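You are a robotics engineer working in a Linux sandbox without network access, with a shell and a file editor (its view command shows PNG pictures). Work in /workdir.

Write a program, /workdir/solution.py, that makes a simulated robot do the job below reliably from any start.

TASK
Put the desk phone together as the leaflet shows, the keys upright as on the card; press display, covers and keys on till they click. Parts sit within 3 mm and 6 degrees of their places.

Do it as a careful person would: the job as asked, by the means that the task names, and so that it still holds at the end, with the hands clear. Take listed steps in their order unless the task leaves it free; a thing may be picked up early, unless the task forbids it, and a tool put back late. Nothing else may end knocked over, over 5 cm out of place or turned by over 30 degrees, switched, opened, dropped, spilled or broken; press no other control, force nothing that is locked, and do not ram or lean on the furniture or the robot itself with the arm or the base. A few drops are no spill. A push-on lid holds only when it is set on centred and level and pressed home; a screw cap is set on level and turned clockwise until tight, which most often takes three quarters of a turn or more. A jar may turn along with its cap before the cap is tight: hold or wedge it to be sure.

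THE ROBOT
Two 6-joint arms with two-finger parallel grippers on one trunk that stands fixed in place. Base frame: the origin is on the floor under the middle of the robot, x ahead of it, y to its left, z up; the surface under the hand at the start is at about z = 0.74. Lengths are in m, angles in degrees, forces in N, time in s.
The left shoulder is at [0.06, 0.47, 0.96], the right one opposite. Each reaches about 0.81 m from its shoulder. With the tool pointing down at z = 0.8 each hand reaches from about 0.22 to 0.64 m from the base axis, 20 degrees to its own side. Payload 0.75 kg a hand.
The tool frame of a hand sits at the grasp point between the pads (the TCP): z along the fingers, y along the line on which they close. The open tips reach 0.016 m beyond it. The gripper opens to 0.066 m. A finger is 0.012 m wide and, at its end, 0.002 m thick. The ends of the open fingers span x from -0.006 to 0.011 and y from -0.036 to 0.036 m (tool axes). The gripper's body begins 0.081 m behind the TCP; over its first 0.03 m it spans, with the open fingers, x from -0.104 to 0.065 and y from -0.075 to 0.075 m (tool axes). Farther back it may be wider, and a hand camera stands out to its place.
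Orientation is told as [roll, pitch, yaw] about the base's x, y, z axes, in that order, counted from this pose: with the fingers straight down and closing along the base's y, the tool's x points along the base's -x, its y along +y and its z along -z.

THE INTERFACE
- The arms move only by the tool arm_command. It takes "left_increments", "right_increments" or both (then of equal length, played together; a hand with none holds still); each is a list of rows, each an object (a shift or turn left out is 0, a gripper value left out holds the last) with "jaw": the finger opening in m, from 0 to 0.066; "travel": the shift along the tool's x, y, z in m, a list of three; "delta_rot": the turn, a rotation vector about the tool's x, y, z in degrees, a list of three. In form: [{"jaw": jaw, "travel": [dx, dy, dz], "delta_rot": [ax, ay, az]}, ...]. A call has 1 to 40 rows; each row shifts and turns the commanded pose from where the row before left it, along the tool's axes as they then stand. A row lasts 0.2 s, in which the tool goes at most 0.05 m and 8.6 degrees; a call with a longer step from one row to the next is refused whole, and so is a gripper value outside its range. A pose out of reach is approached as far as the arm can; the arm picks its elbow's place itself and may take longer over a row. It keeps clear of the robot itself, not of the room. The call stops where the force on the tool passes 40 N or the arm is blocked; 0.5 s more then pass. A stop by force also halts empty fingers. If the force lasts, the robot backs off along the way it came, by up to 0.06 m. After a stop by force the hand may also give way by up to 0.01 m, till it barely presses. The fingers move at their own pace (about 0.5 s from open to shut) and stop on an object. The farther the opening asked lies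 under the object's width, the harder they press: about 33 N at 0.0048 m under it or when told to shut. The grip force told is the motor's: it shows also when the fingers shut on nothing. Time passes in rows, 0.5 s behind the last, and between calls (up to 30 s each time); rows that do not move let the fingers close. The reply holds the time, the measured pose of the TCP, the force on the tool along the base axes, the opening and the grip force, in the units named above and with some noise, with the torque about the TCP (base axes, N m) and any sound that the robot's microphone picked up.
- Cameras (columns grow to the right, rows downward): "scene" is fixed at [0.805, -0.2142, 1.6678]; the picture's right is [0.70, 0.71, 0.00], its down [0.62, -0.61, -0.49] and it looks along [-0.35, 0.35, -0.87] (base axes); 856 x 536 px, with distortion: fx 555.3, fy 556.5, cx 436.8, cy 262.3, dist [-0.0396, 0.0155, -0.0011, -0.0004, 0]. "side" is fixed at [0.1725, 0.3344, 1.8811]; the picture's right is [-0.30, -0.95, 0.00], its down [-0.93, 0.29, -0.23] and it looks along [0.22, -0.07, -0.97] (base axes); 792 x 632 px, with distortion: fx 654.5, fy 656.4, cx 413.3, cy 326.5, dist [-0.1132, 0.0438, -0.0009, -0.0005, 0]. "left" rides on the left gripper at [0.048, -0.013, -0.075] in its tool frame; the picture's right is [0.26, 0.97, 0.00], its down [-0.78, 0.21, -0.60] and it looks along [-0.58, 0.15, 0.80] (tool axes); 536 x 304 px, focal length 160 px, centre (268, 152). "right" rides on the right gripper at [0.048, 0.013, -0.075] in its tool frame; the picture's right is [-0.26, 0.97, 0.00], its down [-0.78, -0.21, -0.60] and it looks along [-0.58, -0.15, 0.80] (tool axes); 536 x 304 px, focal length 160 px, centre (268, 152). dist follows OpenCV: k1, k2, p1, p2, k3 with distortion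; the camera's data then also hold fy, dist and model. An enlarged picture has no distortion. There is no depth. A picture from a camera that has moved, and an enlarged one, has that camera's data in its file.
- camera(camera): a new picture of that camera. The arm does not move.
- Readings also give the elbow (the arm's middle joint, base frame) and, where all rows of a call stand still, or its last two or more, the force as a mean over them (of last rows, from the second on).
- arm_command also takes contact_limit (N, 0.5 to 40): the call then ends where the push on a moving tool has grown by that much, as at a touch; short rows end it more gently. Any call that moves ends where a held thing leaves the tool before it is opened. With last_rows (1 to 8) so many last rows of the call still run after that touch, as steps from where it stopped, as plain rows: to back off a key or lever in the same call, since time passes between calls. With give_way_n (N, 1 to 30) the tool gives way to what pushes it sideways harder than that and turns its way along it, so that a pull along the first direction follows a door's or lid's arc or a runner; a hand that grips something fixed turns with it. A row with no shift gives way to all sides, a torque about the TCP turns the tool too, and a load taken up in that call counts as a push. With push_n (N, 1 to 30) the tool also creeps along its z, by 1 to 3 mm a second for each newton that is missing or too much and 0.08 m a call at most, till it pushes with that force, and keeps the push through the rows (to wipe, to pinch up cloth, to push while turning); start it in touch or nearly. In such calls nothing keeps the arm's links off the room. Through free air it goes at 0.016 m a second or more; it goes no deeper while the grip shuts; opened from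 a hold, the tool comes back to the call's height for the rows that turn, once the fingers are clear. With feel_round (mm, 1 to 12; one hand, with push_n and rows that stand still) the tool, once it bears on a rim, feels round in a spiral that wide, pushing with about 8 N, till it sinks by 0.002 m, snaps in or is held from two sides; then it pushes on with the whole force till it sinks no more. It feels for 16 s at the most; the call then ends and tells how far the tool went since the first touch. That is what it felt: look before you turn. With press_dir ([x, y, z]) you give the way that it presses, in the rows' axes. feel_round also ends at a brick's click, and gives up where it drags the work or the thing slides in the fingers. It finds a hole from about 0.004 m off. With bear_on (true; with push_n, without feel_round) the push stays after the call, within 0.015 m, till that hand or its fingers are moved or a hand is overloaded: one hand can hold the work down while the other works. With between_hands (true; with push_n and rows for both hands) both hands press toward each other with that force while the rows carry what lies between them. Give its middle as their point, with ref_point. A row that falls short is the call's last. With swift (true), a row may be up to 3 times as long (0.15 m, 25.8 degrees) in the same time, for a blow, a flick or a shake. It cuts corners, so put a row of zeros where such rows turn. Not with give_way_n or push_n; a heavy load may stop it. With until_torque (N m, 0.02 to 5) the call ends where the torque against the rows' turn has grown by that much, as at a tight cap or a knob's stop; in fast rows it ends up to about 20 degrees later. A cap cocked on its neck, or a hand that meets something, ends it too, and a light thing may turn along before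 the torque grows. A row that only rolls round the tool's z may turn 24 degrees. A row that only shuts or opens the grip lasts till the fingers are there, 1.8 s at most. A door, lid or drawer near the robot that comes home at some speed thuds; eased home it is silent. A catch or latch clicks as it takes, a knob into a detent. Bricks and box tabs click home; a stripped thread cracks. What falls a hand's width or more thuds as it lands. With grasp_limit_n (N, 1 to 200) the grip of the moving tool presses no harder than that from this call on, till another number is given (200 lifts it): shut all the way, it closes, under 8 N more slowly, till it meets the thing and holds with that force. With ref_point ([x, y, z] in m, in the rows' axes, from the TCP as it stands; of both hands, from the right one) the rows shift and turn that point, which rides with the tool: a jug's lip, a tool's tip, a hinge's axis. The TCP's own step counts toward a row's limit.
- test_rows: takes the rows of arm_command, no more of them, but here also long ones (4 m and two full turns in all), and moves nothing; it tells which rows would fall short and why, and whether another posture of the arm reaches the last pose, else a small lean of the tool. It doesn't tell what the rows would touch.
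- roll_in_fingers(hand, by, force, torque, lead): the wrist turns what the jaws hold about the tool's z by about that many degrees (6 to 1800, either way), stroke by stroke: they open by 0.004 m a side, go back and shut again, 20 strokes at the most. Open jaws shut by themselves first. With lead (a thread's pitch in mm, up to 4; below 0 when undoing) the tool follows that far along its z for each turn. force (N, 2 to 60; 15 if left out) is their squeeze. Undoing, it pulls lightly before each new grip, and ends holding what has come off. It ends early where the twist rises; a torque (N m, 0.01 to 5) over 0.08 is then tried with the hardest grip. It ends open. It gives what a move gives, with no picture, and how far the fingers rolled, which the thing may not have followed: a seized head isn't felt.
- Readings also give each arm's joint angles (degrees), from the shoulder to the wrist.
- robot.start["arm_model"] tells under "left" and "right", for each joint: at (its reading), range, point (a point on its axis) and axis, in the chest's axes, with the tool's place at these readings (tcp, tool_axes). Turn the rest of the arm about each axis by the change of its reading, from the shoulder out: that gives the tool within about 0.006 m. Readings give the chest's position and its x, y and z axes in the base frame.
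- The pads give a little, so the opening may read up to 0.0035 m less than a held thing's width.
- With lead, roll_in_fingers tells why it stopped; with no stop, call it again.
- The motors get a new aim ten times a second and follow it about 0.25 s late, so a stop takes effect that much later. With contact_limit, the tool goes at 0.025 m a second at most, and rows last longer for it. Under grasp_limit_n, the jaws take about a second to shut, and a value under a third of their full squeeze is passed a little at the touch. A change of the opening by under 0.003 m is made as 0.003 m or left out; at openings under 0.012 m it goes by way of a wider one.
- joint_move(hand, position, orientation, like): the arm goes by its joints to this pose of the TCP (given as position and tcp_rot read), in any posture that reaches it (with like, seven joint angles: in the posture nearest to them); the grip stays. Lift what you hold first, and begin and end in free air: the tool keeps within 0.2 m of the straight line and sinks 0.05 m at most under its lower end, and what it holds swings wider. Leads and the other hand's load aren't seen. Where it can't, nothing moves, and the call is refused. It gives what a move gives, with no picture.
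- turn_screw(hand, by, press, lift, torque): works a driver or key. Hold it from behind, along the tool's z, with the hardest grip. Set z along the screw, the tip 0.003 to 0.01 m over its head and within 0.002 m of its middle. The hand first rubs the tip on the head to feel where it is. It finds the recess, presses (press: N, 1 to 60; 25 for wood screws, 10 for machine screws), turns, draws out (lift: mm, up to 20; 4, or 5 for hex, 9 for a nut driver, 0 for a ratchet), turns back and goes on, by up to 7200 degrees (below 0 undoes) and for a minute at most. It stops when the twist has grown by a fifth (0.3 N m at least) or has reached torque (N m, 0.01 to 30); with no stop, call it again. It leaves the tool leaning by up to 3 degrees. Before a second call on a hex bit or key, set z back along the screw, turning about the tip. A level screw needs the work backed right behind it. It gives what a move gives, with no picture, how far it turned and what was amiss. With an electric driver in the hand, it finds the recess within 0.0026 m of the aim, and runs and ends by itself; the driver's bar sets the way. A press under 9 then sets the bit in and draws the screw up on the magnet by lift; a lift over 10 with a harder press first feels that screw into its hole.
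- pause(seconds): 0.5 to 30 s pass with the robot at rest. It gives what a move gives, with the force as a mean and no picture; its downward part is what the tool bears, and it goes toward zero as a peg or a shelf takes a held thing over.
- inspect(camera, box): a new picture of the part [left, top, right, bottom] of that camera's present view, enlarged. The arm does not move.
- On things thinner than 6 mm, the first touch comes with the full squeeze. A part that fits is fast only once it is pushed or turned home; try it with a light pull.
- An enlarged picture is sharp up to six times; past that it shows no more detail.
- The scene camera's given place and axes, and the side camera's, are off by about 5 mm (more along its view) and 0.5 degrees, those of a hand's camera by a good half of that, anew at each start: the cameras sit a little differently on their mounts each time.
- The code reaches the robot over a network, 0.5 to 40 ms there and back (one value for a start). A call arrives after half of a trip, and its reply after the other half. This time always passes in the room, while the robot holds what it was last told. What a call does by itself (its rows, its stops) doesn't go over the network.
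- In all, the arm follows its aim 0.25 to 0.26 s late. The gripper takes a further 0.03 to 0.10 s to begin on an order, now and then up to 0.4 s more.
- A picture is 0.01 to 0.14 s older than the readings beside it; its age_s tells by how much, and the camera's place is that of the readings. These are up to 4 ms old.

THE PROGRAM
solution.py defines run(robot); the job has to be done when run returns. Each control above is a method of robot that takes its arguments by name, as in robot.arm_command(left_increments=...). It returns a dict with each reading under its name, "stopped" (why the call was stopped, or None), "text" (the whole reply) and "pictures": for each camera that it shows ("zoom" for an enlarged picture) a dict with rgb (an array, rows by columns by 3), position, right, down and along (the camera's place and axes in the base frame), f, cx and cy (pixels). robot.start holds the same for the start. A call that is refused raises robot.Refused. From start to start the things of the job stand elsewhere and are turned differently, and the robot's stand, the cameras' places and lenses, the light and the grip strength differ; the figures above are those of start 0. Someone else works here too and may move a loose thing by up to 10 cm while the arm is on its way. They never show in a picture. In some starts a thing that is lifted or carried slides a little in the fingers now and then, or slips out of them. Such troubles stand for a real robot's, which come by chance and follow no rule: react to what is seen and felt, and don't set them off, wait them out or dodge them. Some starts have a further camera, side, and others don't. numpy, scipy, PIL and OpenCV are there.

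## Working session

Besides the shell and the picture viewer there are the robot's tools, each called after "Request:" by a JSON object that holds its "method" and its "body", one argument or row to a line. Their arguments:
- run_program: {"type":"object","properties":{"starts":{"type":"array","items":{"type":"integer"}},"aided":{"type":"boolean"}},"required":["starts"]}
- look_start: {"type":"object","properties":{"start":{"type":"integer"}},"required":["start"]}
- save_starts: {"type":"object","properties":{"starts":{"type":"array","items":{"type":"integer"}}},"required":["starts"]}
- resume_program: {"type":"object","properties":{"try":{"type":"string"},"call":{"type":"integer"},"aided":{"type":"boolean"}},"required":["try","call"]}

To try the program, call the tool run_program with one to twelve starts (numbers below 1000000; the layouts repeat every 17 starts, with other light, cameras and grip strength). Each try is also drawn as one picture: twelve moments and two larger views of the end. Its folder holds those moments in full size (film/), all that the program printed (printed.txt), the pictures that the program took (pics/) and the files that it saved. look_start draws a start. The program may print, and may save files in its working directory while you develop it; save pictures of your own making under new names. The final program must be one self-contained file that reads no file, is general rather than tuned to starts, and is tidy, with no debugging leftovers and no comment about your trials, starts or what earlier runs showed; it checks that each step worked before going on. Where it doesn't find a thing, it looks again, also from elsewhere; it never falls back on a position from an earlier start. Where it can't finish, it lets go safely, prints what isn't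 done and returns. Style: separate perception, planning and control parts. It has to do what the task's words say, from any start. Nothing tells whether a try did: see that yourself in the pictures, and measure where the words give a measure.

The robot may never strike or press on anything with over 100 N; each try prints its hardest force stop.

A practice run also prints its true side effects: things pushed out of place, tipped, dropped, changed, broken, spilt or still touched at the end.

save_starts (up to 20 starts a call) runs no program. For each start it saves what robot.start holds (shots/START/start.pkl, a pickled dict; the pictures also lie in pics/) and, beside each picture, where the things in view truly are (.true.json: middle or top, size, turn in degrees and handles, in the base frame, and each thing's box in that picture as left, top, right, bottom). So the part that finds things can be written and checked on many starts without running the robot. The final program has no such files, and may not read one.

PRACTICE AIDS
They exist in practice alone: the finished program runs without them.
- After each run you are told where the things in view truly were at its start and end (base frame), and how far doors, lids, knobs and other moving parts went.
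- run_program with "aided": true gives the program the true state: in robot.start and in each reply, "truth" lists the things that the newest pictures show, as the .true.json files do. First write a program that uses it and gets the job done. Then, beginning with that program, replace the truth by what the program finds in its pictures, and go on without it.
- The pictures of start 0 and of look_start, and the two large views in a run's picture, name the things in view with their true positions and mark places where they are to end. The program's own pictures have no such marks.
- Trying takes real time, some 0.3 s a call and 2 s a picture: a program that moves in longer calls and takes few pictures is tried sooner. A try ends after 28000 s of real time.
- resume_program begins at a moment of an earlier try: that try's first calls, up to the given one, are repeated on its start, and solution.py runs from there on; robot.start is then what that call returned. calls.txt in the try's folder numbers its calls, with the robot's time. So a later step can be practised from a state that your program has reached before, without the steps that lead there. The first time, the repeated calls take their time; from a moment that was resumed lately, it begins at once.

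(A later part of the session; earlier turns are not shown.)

Request:
{"method": "run_program", "body": {
  "starts": [24,26,27,28,29,30,31,32,33,34],
  "aided": true
}}

```text
start 24: the program ran to its end; ended at 1882 s after 1389 calls; force stops 0; side effects: none; picture: runs/020_start24/film.png
truly, at the start (base frame, m): phone tub middle [0.494, 0.063, 0.752], turned -89.0 degrees; circuit board middle [0.415, 0.282, 0.751], turned -90.0 degrees; phone speaker middle [0.415, -0.089, 0.748], turned 164.0 degrees; hook plunger middle [0.357, -0.046, 0.757], turned 13.0 degrees; spare handset middle [0.48, -0.267, 0.758], turned 103.0 degrees; phone display middle [0.303, -0.085, 0.75], turned -98.0 degrees; cradle cover middle [0.367, 0.52, 0.749], turned 166.0 degrees; keypad cover middle [0.641, 0.417, 0.746], turned 169.0 degrees; eight keycap middle [0.565, -0.156, 0.747], turned 167.0 degrees; star keycap middle [0.307, -0.31, 0.747], turned -16.0 degrees; three keycap middle [0.558, -0.354, 0.747], turned 101.0 degrees; five keycap middle [0.679, 0.114, 0.747], turned 149.0 degrees; pound keycap middle [0.351, 0.004, 0.747], turned -111.0 degrees; one keycap middle [0.366, 0.056, 0.747], turned -97.0 degrees; seven keycap middle [0.314, 0.165, 0.747], turned 154.0 degrees; zero keycap middle [0.669, -0.222, 0.747], turned -109.0 degrees
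truly, at the end (base frame, m): phone tub middle [0.498, 0.096, 0.752], turned -86.0 degrees; circuit board middle [0.499, 0.067, 0.76], turned -86.0 degrees; phone speaker middle [0.465, 0.171, 0.754], turned 107.0 degrees; hook plunger middle [0.513, 0.173, 0.763], turned 94.0 degrees; spare handset middle [0.494, 0.172, 0.787], turned -86.0 degrees; phone display middle [0.554, 0.071, 0.761], turned -86.0 degrees; cradle cover middle [0.493, 0.172, 0.768], turned -86.0 degrees; keypad cover middle [0.499, 0.067, 0.766], turned -86.0 degrees; eight keycap middle [0.455, 0.077, 0.772], turned -86.0 degrees; star keycap middle [0.43, 0.101, 0.772], turned -86.0 degrees; three keycap middle [0.502, 0.054, 0.772], turned -87.0 degrees; five keycap middle [0.478, 0.078, 0.772], turned -87.0 degrees; pound keycap middle [0.433, 0.049, 0.772], turned -87.0 degrees; one keycap middle [0.499, 0.105, 0.772], turned -86.0 degrees; seven keycap middle [0.453, 0.103, 0.772], turned -87.0 degrees; zero keycap middle [0.432, 0.075, 0.772], turned -87.0 degrees
Setback with the key 6: the key 6 does not show in the fingers
Setback with the key 6: the key 6 is not to be found
Setback with the key 6: the key 6 is not to be found
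Setback with the key 6: the key 6 is not to be found
Setback with the key 6: the key 6 is not to be found
Not fitted: key 6
calls 1389 t=1882 feel 5 fingertips 1 relays 7 cpu 146

start 26: the program ran to its end; ended at 1038 s after 820 calls; force stops 0; side effects: none; picture: runs/020_start26/film.png
truly, at the start (base frame, m): phone tub middle [0.45, 0.207, 0.752], turned -90.0 degrees; circuit board middle [0.325, 0.409, 0.751], turned -87.0 degrees; phone speaker middle [0.262, 0.201, 0.748], turned 136.0 degrees; hook plunger middle [0.304, 0.281, 0.757], turned -152.0 degrees; spare handset middle [0.606, 0.047, 0.758], turned 168.0 degrees; phone display middle [0.314, -0.19, 0.75], turned -14.0 degrees; cradle cover middle [0.291, 0.595, 0.749], turned 26.0 degrees; keypad cover middle [0.547, 0.587, 0.746], turned 157.0 degrees; eight keycap middle [0.36, -0.056, 0.747], turned -93.0 degrees; star keycap middle [0.457, -0.087, 0.747], turned -106.0 degrees; three keycap middle [0.376, 0.031, 0.747], turned 159.0 degrees; five keycap middle [0.612, 0.243, 0.747], turned -94.0 degrees; pound keycap middle [0.255, 0.026, 0.747], turned -98.0 degrees; one keycap middle [0.507, -0.104, 0.747], turned 101.0 degrees; seven keycap middle [0.366, -0.123, 0.747], turned 15.0 degrees; zero keycap middle [0.444, 0.018, 0.747], turned 138.0 degrees
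truly, at the end (base frame, m): phone tub middle [0.464, 0.209, 0.752], turned -93.0 degrees; circuit board middle [0.463, 0.18, 0.76], turned -93.0 degrees; phone speaker middle [0.44, 0.286, 0.754], turned 47.0 degrees; hook plunger middle [0.488, 0.284, 0.763], turned -93.0 degrees; spare handset middle [0.606, 0.047, 0.758], turned 168.0 degrees; phone display middle [0.518, 0.177, 0.761], turned -93.0 degrees; cradle cover middle [0.468, 0.285, 0.768], turned -93.0 degrees; keypad cover middle [0.461, 0.19, 0.778], turned -94.0 degrees; eight keycap middle [0.36, -0.056, 0.747], turned -93.0 degrees; star keycap middle [0.457, -0.087, 0.747], turned -106.0 degrees; three keycap middle [0.376, 0.031, 0.747], turned 159.0 degrees; five keycap middle [0.612, 0.243, 0.747], turned -94.0 degrees; pound keycap middle [0.255, 0.026, 0.747], turned -98.0 degrees; one keycap middle [0.507, -0.104, 0.747], turned 101.0 degrees; seven keycap middle [0.366, -0.123, 0.747], turned 15.0 degrees; zero keycap middle [0.444, 0.018, 0.747], turned 138.0 degrees
Setback with the plunger: the plunger does not go in
Setback with the cradle cover: the cradle cover is not where it was
Setback with the keypad cover: the keypad cover has slipped out
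Setback with the keypad cover: the keypad cover is not to be found
Setback with the keypad cover: the keypad cover is not to be found
Setback with the keypad cover: the keypad cover is not to be found
Setback with the keypad cover: the keypad cover is not to be found
Giving up: the keypad cover is not to be found
Not fitted: keypad cover, key 1, key 2, key 3, key 4, key 5, key 6, key 7, key 8, key 9, key *, key 0, key #, handset
calls 820 t=1038 feel 5 fingertips 0 relays 2 cpu 69

start 27: the program ran to its end; ended at 1426 s after 1062 calls; force stops 0; side effects: none; picture: runs/020_start27/film.png
truly, at the start (base frame, m): phone tub middle [0.457, 0.078, 0.752], turned -94.0 degrees; circuit board middle [0.363, 0.322, 0.751], turned -93.0 degrees; phone speaker middle [0.254, 0.123, 0.748], turned -89.0 degrees; hook plunger middle [0.309, 0.053, 0.757], turned 123.0 degrees; spare handset middle [0.363, -0.288, 0.758], turned -169.0 degrees; phone display middle [0.295, -0.048, 0.75], turned 75.0 degrees; cradle cover middle [0.345, 0.537, 0.749], turned 136.0 degrees; keypad cover middle [0.589, 0.375, 0.746], turned 4.0 degrees; eight keycap middle [0.276, 0.202, 0.747], turned 175.0 degrees; star keycap middle [0.63, -0.074, 0.747], turned 166.0 degrees; three keycap middle [0.594, -0.213, 0.747], turned 1.0 degrees; five keycap middle [0.369, -0.106, 0.747], turned -92.0 degrees; pound keycap middle [0.451, -0.13, 0.747], turned 89.0 degrees; one keycap middle [0.258, -0.181, 0.747], turned -98.0 degrees; seven keycap middle [0.409, -0.074, 0.747], turned 79.0 degrees; zero keycap middle [0.571, -0.281, 0.747], turned 107.0 degrees
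truly, at the end (base frame, m): phone tub middle [0.46, 0.095, 0.752], turned -95.0 degrees; circuit board middle [0.458, 0.066, 0.76], turned -95.0 degrees; phone speaker middle [0.439, 0.174, 0.754], turned -1.0 degrees; hook plunger middle [0.487, 0.169, 0.763], turned -95.0 degrees; spare handset middle [0.466, 0.17, 0.787], turned -95.0 degrees; phone display middle [0.513, 0.061, 0.761], turned 85.0 degrees; cradle cover middle [0.467, 0.171, 0.768], turned -95.0 degrees; keypad cover middle [0.457, 0.066, 0.767], turned -95.0 degrees; eight keycap middle [0.416, 0.082, 0.772], turned -95.0 degrees; star keycap middle [0.395, 0.11, 0.772], turned 85.0 degrees; three keycap middle [0.459, 0.052, 0.772], turned -96.0 degrees; five keycap middle [0.439, 0.08, 0.772], turned -95.0 degrees; pound keycap middle [0.39, 0.058, 0.772], turned 86.0 degrees; one keycap middle [0.464, 0.104, 0.772], turned -95.0 degrees; seven keycap middle [0.418, 0.108, 0.772], turned -95.0 degrees; zero keycap middle [0.393, 0.084, 0.772], turned -95.0 degrees
Setback with the key 3: the key 3 can't be fitted as it is held
Setback with the key 5: the key 5 does not click in
The phone is put together.
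calls 1062 t=1426 feel 14 fingertips 4 relays 6 cpu 117

start 28: the program ran to its end; ended at 1145 s after 891 calls; force stops 0; side effects: none; picture: runs/020_start28/film.png
truly, at the start (base frame, m): phone tub middle [0.479, 0.127, 0.752], turned -86.0 degrees; circuit board middle [0.376, 0.37, 0.751], turned -12.0 degrees; phone speaker middle [0.343, 0.132, 0.748], turned -166.0 degrees; hook plunger middle [0.642, 0.264, 0.757], turned 36.0 degrees; spare handset middle [0.384, -0.22, 0.758], turned -140.0 degrees; phone display middle [0.307, 0.042, 0.75], turned -89.0 degrees; cradle cover middle [0.433, 0.602, 0.749], turned 9.0 degrees; keypad cover middle [0.589, 0.439, 0.746], turned 1.0 degrees; eight keycap middle [0.544, -0.148, 0.747], turned -16.0 degrees; star keycap middle [0.529, -0.071, 0.747], turned 158.0 degrees; three keycap middle [0.457, -0.114, 0.747], turned -65.0 degrees; five keycap middle [0.619, -0.048, 0.747], turned -164.0 degrees; pound keycap middle [0.46, -0.017, 0.747], turned 108.0 degrees; one keycap middle [0.344, -0.097, 0.747], turned 94.0 degrees; seven keycap middle [0.322, 0.219, 0.747], turned -22.0 degrees; zero keycap middle [0.477, -0.073, 0.747], turned -29.0 degrees
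truly, at the end (base frame, m): phone tub middle [0.483, 0.128, 0.752], turned -86.0 degrees; circuit board middle [0.485, 0.099, 0.76], turned -86.0 degrees; phone speaker middle [0.449, 0.202, 0.754], turned -162.0 degrees; hook plunger middle [0.497, 0.205, 0.763], turned 94.0 degrees; spare handset middle [0.478, 0.203, 0.787], turned -86.0 degrees; phone display middle [0.54, 0.103, 0.761], turned -86.0 degrees; cradle cover middle [0.478, 0.203, 0.768], turned -86.0 degrees; keypad cover middle [0.485, 0.098, 0.766], turned -86.0 degrees; eight keycap middle [0.441, 0.108, 0.772], turned -87.0 degrees; star keycap middle [0.416, 0.133, 0.772], turned -86.0 degrees; three keycap middle [0.489, 0.085, 0.772], turned -86.0 degrees; five keycap middle [0.464, 0.11, 0.772], turned -86.0 degrees; pound keycap middle [0.42, 0.081, 0.772], turned 94.0 degrees; one keycap middle [0.485, 0.137, 0.772], turned -87.0 degrees; seven keycap middle [0.439, 0.134, 0.772], turned -86.0 degrees; zero keycap middle [0.418, 0.107, 0.772], turned -85.0 degrees
The phone is put together.
calls 891 t=1145 feel 9 fingertips 1 relays 6 cpu 107

start 29: the program ran to its end; ended at 1206 s after 952 calls; force stops 0; side effects: none; picture: runs/020_start29/film.png
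truly, at the start (base frame, m): phone tub middle [0.555, 0.265, 0.752], turned 93.0 degrees; circuit board middle [0.382, 0.501, 0.751], turned -98.0 degrees; phone speaker middle [0.317, 0.294, 0.748], turned 172.0 degrees; hook plunger middle [0.304, 0.358, 0.757], turned -110.0 degrees; spare handset middle [0.442, -0.186, 0.758], turned 84.0 degrees; phone display middle [0.346, 0.158, 0.75], turned -73.0 degrees; cradle cover middle [0.4, 0.702, 0.749], turned 48.0 degrees; keypad cover middle [0.63, 0.525, 0.746], turned -1.0 degrees; eight keycap middle [0.338, -0.063, 0.747], turned -137.0 degrees; star keycap middle [0.479, -0.027, 0.747], turned -100.0 degrees; three keycap middle [0.647, -0.127, 0.747], turned -150.0 degrees; five keycap middle [0.684, 0.256, 0.747], turned -134.0 degrees; pound keycap middle [0.562, 0.081, 0.747], turned 135.0 degrees; one keycap middle [0.557, 0.122, 0.747], turned -2.0 degrees; seven keycap middle [0.41, 0.095, 0.747], turned 112.0 degrees; zero keycap middle [0.389, -0.006, 0.747], turned 147.0 degrees
truly, at the end (base frame, m): phone tub middle [0.549, 0.259, 0.752], turned 96.0 degrees; circuit board middle [0.546, 0.288, 0.76], turned 96.0 degrees; phone speaker middle [0.585, 0.186, 0.754], turned -40.0 degrees; hook plunger middle [0.537, 0.181, 0.763], turned 96.0 degrees; spare handset middle [0.556, 0.184, 0.787], turned 96.0 degrees; phone display middle [0.491, 0.282, 0.761], turned 96.0 degrees; cradle cover middle [0.557, 0.183, 0.768], turned 96.0 degrees; keypad cover middle [0.545, 0.288, 0.766], turned 96.0 degrees; eight keycap middle [0.59, 0.281, 0.772], turned 96.0 degrees; star keycap middle [0.616, 0.257, 0.772], turned -84.0 degrees; three keycap middle [0.542, 0.301, 0.772], turned 96.0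 degrees; five keycap middle [0.568, 0.278, 0.772], turned 96.0 degrees; pound keycap middle [0.61, 0.309, 0.772], turned 96.0 degrees; one keycap middle [0.548, 0.25, 0.772], turned 96.0 degrees; seven keycap middle [0.593, 0.255, 0.772], turned 96.0 degrees; zero keycap middle [0.613, 0.283, 0.772], turned 96.0 degrees
Setback with the keypad cover: the keypad cover has slipped out
Setback with the key 7: the key 7 is not where it was
Setback with the handset: the handset has slipped out
Setback with the handset: the handset has slipped out
Setback with the handset: the handset has slipped out
The phone is put together.
calls 952 t=1206 feel 9 fingertips 1 relays 4 cpu 106

start 30: the program ran to its end; ended at 895 s after 753 calls; force stops 0; side effects: none; picture: runs/020_start30/film.png
truly, at the start (base frame, m): phone tub middle [0.51, 0.315, 0.752], turned -88.0 degrees; circuit board middle [0.401, 0.529, 0.751], turned -85.0 degrees; phone speaker middle [0.344, 0.343, 0.748], turned 102.0 degrees; hook plunger middle [0.644, 0.43, 0.757], turned -80.0 degrees; spare handset middle [0.545, -0.104, 0.758], turned -36.0 degrees; phone display middle [0.407, -0.019, 0.75], turned -47.0 degrees; cradle cover middle [0.388, 0.717, 0.749], turned -136.0 degrees; keypad cover middle [0.597, 0.566, 0.746], turned -4.0 degrees; eight keycap middle [0.492, 0.174, 0.747], turned -92.0 degrees; star keycap middle [0.376, 0.124, 0.747], turned -164.0 degrees; three keycap middle [0.616, 0.157, 0.747], turned 0.0 degrees; five keycap middle [0.364, 0.262, 0.747], turned -122.0 degrees; pound keycap middle [0.525, 0.026, 0.747], turned 109.0 degrees; one keycap middle [0.571, 0.095, 0.747], turned 114.0 degrees; seven keycap middle [0.308, 0.108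, 0.747], turned -59.0 degrees; zero keycap middle [0.67, 0.356, 0.747], turned -148.0 degrees
truly, at the end (base frame, m): phone tub middle [0.523, 0.318, 0.752], turned -88.0 degrees; circuit board middle [0.525, 0.289, 0.76], turned -88.0 degrees; phone speaker middle [0.492, 0.393, 0.754], turned 44.0 degrees; hook plunger middle [0.54, 0.394, 0.763], turned -88.0 degrees; spare handset middle [0.52, 0.393, 0.787], turned -88.0 degrees; phone display middle [0.58, 0.291, 0.761], turned -87.0 degrees; cradle cover middle [0.52, 0.393, 0.768], turned -88.0 degrees; keypad cover middle [0.524, 0.288, 0.766], turned -88.0 degrees; eight keycap middle [0.481, 0.299, 0.772], turned -88.0 degrees; star keycap middle [0.457, 0.325, 0.772], turned -88.0 degrees; three keycap middle [0.528, 0.275, 0.772], turned -87.0 degrees; five keycap middle [0.504, 0.3, 0.772], turned -88.0 degrees; pound keycap middle [0.459, 0.273, 0.772], turned 93.0 degrees; one keycap middle [0.526, 0.327, 0.772], turned -88.0 degrees; seven keycap middle [0.48, 0.325, 0.772], turned -88.0 degrees; zero keycap middle [0.458, 0.299, 0.772], turned -88.0 degrees
The phone is put together.
calls 753 t=895 feel 6 fingertips 1 relays 2 cpu 92

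start 31: the program ran to its end; ended at 995 s after 788 calls; force stops 0; side effects: none; picture: runs/020_start31/film.png
truly, at the start (base frame, m): phone tub middle [0.495, 0.25, 0.752], turned -90.0 degrees; circuit board middle [0.388, 0.511, 0.751], turned -3.0 degrees; phone speaker middle [0.374, 0.033, 0.748], turned 143.0 degrees; hook plunger middle [0.345, 0.089, 0.757], turned -104.0 degrees; spare handset middle [0.38, -0.152, 0.758], turned 178.0 degrees; phone display middle [0.329, 0.165, 0.75], turned -131.0 degrees; cradle cover middle [0.445, 0.694, 0.749], turned 106.0 degrees; keypad cover middle [0.602, 0.513, 0.746], turned -102.0 degrees; eight keycap middle [0.442, 0.063, 0.747], turned -118.0 degrees; star keycap middle [0.662, 0.294, 0.747], turned -11.0 degrees; three keycap middle [0.505, 0.03, 0.747], turned 69.0 degrees; five keycap middle [0.409, 0.11, 0.747], turned 108.0 degrees; pound keycap middle [0.456, -0.073, 0.747], turned -83.0 degrees; one keycap middle [0.306, 0.372, 0.747], turned -162.0 degrees; seven keycap middle [0.685, 0.369, 0.747], turned 139.0 degrees; zero keycap middle [0.537, 0.091, 0.747], turned 53.0 degrees
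truly, at the end (base frame, m): phone tub middle [0.499, 0.255, 0.752], turned -89.0 degrees; circuit board middle [0.501, 0.227, 0.76], turned -89.0 degrees; phone speaker middle [0.469, 0.33, 0.754], turned -127.0 degrees; hook plunger middle [0.517, 0.331, 0.763], turned -89.0 degrees; spare handset middle [0.497, 0.331, 0.787], turned -89.0 degrees; phone display middle [0.556, 0.228, 0.761], turned 91.0 degrees; cradle cover middle [0.498, 0.331, 0.768], turned -89.0 degrees; keypad cover middle [0.5, 0.226, 0.766], turned -89.0 degrees; eight keycap middle [0.457, 0.238, 0.772], turned -89.0 degrees; star keycap middle [0.433, 0.263, 0.772], turned 91.0 degrees; three keycap middle [0.504, 0.213, 0.772], turned -89.0 degrees; five keycap middle [0.48, 0.238, 0.772], turned -89.0 degrees; pound keycap middle [0.435, 0.211, 0.772], turned -89.0 degrees; one keycap middle [0.502, 0.265, 0.772], turned -90.0 degrees; seven keycap middle [0.456, 0.263, 0.772], turned -89.0 degrees; zero keycap middle [0.434, 0.237, 0.772], turned -89.0 degrees
The phone is put together.
calls 788 t=995 feel 11 fingertips 1 relays 2 cpu 99

start 32: the program ran to its end; ended at 929 s after 766 calls; force stops 0; side effects: none; picture: runs/020_start32/film.png
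truly, at the start (base frame, m): phone tub middle [0.587, 0.164, 0.752], turned -168.0 degrees; circuit board middle [0.412, 0.391, 0.751], turned -88.0 degrees; phone speaker middle [0.412, -0.018, 0.748], turned -41.0 degrees; hook plunger middle [0.424, -0.154, 0.757], turned 111.0 degrees; spare handset middle [0.453, -0.297, 0.758], turned 139.0 degrees; phone display middle [0.322, 0.104, 0.75], turned -116.0 degrees; cradle cover middle [0.417, 0.595, 0.749], turned -80.0 degrees; keypad cover middle [0.596, 0.406, 0.746], turned -2.0 degrees; eight keycap middle [0.475, -0.174, 0.747], turned 105.0 degrees; star keycap middle [0.527, -0.082, 0.747], turned -44.0 degrees; three keycap middle [0.357, -0.119, 0.747], turned -66.0 degrees; five keycap middle [0.515, -0.163, 0.747], turned 85.0 degrees; pound keycap middle [0.553, -0.03, 0.747], turned -40.0 degrees; one keycap middle [0.402, 0.051, 0.747], turned -38.0 degrees; seven keycap middle [0.485, -0.057, 0.747], turned 152.0 degrees; zero keycap middle [0.464, -0.119, 0.747], turned 85.0 degrees
truly, at the end (base frame, m): phone tub middle [0.555, 0.176, 0.752], turned -160.0 degrees; circuit board middle [0.528, 0.166, 0.76], turned -159.0 degrees; phone speaker middle [0.616, 0.229, 0.754], turned 6.0 degrees; hook plunger middle [0.633, 0.184, 0.763], turned -160.0 degrees; spare handset middle [0.453, -0.297, 0.758], turned 139.0 degrees; phone display middle [0.548, 0.115, 0.761], turned 20.0 degrees; cradle cover middle [0.626, 0.203, 0.768], turned -160.0 degrees; keypad cover middle [0.532, 0.165, 0.775], turned -159.0 degrees; eight keycap middle [0.475, -0.174, 0.747], turned 105.0 degrees; star keycap middle [0.527, -0.082, 0.747], turned -44.0 degrees; three keycap middle [0.357, -0.119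, 0.747], turned -66.0 degrees; five keycap middle [0.515, -0.163, 0.747], turned 85.0 degrees; pound keycap middle [0.553, -0.03, 0.747], turned -40.0 degrees; one keycap middle [0.402, 0.051, 0.747], turned -38.0 degrees; seven keycap middle [0.485, -0.057, 0.747], turned 152.0 degrees; zero keycap middle [0.464, -0.119, 0.747], turned 85.0 degrees
Setback with the keypad cover: the keypad cover has slipped out
Setback with the keypad cover: the keypad cover is not to be found
Setback with the keypad cover: the keypad cover is not to be found
Setback with the keypad cover: the keypad cover is not to be found
Setback with the keypad cover: the keypad cover is not to be found
Giving up: the keypad cover is not to be found
Not fitted: keypad cover, key 1, key 2, key 3, key 4, key 5, key 6, key 7, key 8, key 9, key *, key 0, key #, handset
calls 766 t=930 feel 1 fingertips 1 relays 1 cpu 67

start 33: the program ran to its end; ended at 944 s after 764 calls; force stops 0; side effects: none; picture: runs/020_start33/film.png
truly, at the start (base frame, m): phone tub middle [0.503, 0.321, 0.752], turned -86.0 degrees; circuit board middle [0.376, 0.535, 0.751], turned -90.0 degrees; phone speaker middle [0.338, 0.408, 0.748], turned -141.0 degrees; hook plunger middle [0.299, 0.197, 0.757], turned 149.0 degrees; spare handset middle [0.453, -0.12, 0.758], turned -66.0 degrees; phone display middle [0.35, 0.258, 0.75], turned -86.0 degrees; cradle cover middle [0.363, 0.743, 0.749], turned -149.0 degrees; keypad cover middle [0.588, 0.571, 0.746], turned 22.0 degrees; eight keycap middle [0.375, 0.083, 0.747], turned 130.0 degrees; star keycap middle [0.578, 0.032, 0.747], turned -158.0 degrees; three keycap middle [0.424, 0.106, 0.747], turned -38.0 degrees; five keycap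 middle [0.591, 0.165, 0.747], turned -52.0 degrees; pound keycap middle [0.372, 0.129, 0.747], turned 129.0 degrees; one keycap middle [0.381, 0.036, 0.747], turned 5.0 degrees; seven keycap middle [0.487, 0.115, 0.747], turned -168.0 degrees; zero keycap middle [0.689, 0.168, 0.747], turned 156.0 degrees
truly, at the end (base frame, m): phone tub middle [0.507, 0.325, 0.752], turned -87.0 degrees; circuit board middle [0.509, 0.297, 0.76], turned -87.0 degrees; phone speaker middle [0.475, 0.399, 0.754], turned 133.0 degrees; hook plunger middle [0.523, 0.402, 0.763], turned -87.0 degrees; spare handset middle [0.503, 0.401, 0.787], turned -87.0 degrees; phone display middle [0.564, 0.3, 0.761], turned 93.0 degrees; cradle cover middle [0.503, 0.401, 0.768], turned -87.0 degrees; keypad cover middle [0.509, 0.296, 0.766], turned -87.0 degrees; eight keycap middle [0.465, 0.307, 0.772], turned -87.0 degrees; star keycap middle [0.441, 0.331, 0.772], turned 93.0 degrees; three keycap middle [0.513, 0.283, 0.772], turned -88.0 degrees; five keycap middle [0.488, 0.308, 0.772], turned -86.0 degrees; pound keycap middle [0.444, 0.279, 0.772], turned -87.0 degrees; one keycap middle [0.51, 0.335, 0.772], turned -88.0 degrees; seven keycap middle [0.464, 0.333, 0.772], turned -87.0 degrees; zero keycap middle [0.442, 0.305, 0.772], turned -87.0 degrees
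Setback with the handset: the handset is not where it was
The phone is put together.
calls 764 t=944 feel 4 fingertips 1 relays 2 cpu 97

start 34: the program ran to its end; ended at 990 s after 788 calls; force stops 0; side effects: none; picture: runs/020_start34/film.png
truly, at the start (base frame, m): phone tub middle [0.445, 0.2, 0.752], turned -90.0 degrees; circuit board middle [0.324, 0.402, 0.751], turned -91.0 degrees; phone speaker middle [0.293, 0.285, 0.748], turned 159.0 degrees; hook plunger middle [0.349, -0.091, 0.757], turned 50.0 degrees; spare handset middle [0.577, -0.184, 0.758], turned 139.0 degrees; phone display middle [0.277, 0.184, 0.75], turned -83.0 degrees; cradle cover middle [0.342, 0.621, 0.749], turned 163.0 degrees; keypad cover middle [0.541, 0.493, 0.746], turned 90.0 degrees; eight keycap middle [0.252, 0.102, 0.747], turned 47.0 degrees; star keycap middle [0.598, 0.178, 0.747], turned 30.0 degrees; three keycap middle [0.578, 0.073, 0.747], turned -8.0 degrees; five keycap middle [0.46, 0.005, 0.747], turned 104.0 degrees; pound keycap middle [0.589, 0.129, 0.747], turned 29.0 degrees; one keycap middle [0.453, -0.091, 0.747], turned -1.0 degrees; seven keycap middle [0.573, 0.235, 0.747], turned -168.0 degrees; zero keycap middle [0.457, 0.05, 0.747], turned 53.0 degrees
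truly, at the end (base frame, m): phone tub middle [0.45, 0.122, 0.752], turned -89.0 degrees; circuit board middle [0.45, 0.094, 0.76], turned -89.0 degrees; phone speaker middle [0.42, 0.198, 0.754], turned 100.0 degrees; hook plunger middle [0.468, 0.198, 0.763], turned 91.0 degrees; spare handset middle [0.448, 0.198, 0.787], turned -89.0 degrees; phone display middle [0.505, 0.095, 0.761], turned 91.0 degrees; cradle cover middle [0.448, 0.198, 0.768], turned -89.0 degrees; keypad cover middle [0.45, 0.093, 0.765], turned -89.0 degrees; eight keycap middle [0.406, 0.105, 0.772], turned -88.0 degrees; star keycap middle [0.383, 0.13, 0.772], turned -89.0 degrees; three keycap middle [0.453, 0.08, 0.772], turned -88.0 degrees; five keycap middle [0.429, 0.105, 0.772], turned -89.0 degrees; pound keycap middle [0.384, 0.078, 0.772], turned -89.0 degrees; one keycap middle [0.452, 0.132, 0.772], turned -89.0 degrees; seven keycap middle [0.406, 0.131, 0.772], turned -89.0 degrees; zero keycap middle [0.383, 0.104, 0.772], turned -89.0 degrees
Setback with the key 6: the key 6 is not where it was
The phone is put together.
calls 788 t=990 feel 6 fingertips 1 relays 2 cpu 100
```

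```bash
cd /workdir; ls; wc -l src/*.py; ls runs | tail -30
```

```text
dev
pics
runs
shots
solution.py
src
start0
view
   157 src/a_geometry.py
   176 src/b_shapes.py
   180 src/c_parts.py
   253 src/d_fit.py
   153 src/e_hand.py
   102 src/f_detect.py
   209 src/g_control.py
   377 src/h_plan.py
   225 src/i_crew.py
   337 src/j_work.py
    86 src/k_run.py
  2255 total
014_start3
014_start6
014_start7
015_start0
015_start3
015_start8
016_start0
016_start1
016_start14
017_start1
018_start1
018_start14
019_start17
019_start19
019_start20
019_start21
019_start22
019_start23
019_start24
019_start25
020_start24
020_start26
020_start27
020_start28
020_start29
020_start30
020_start31
020_start32
020_start33
020_start34
```

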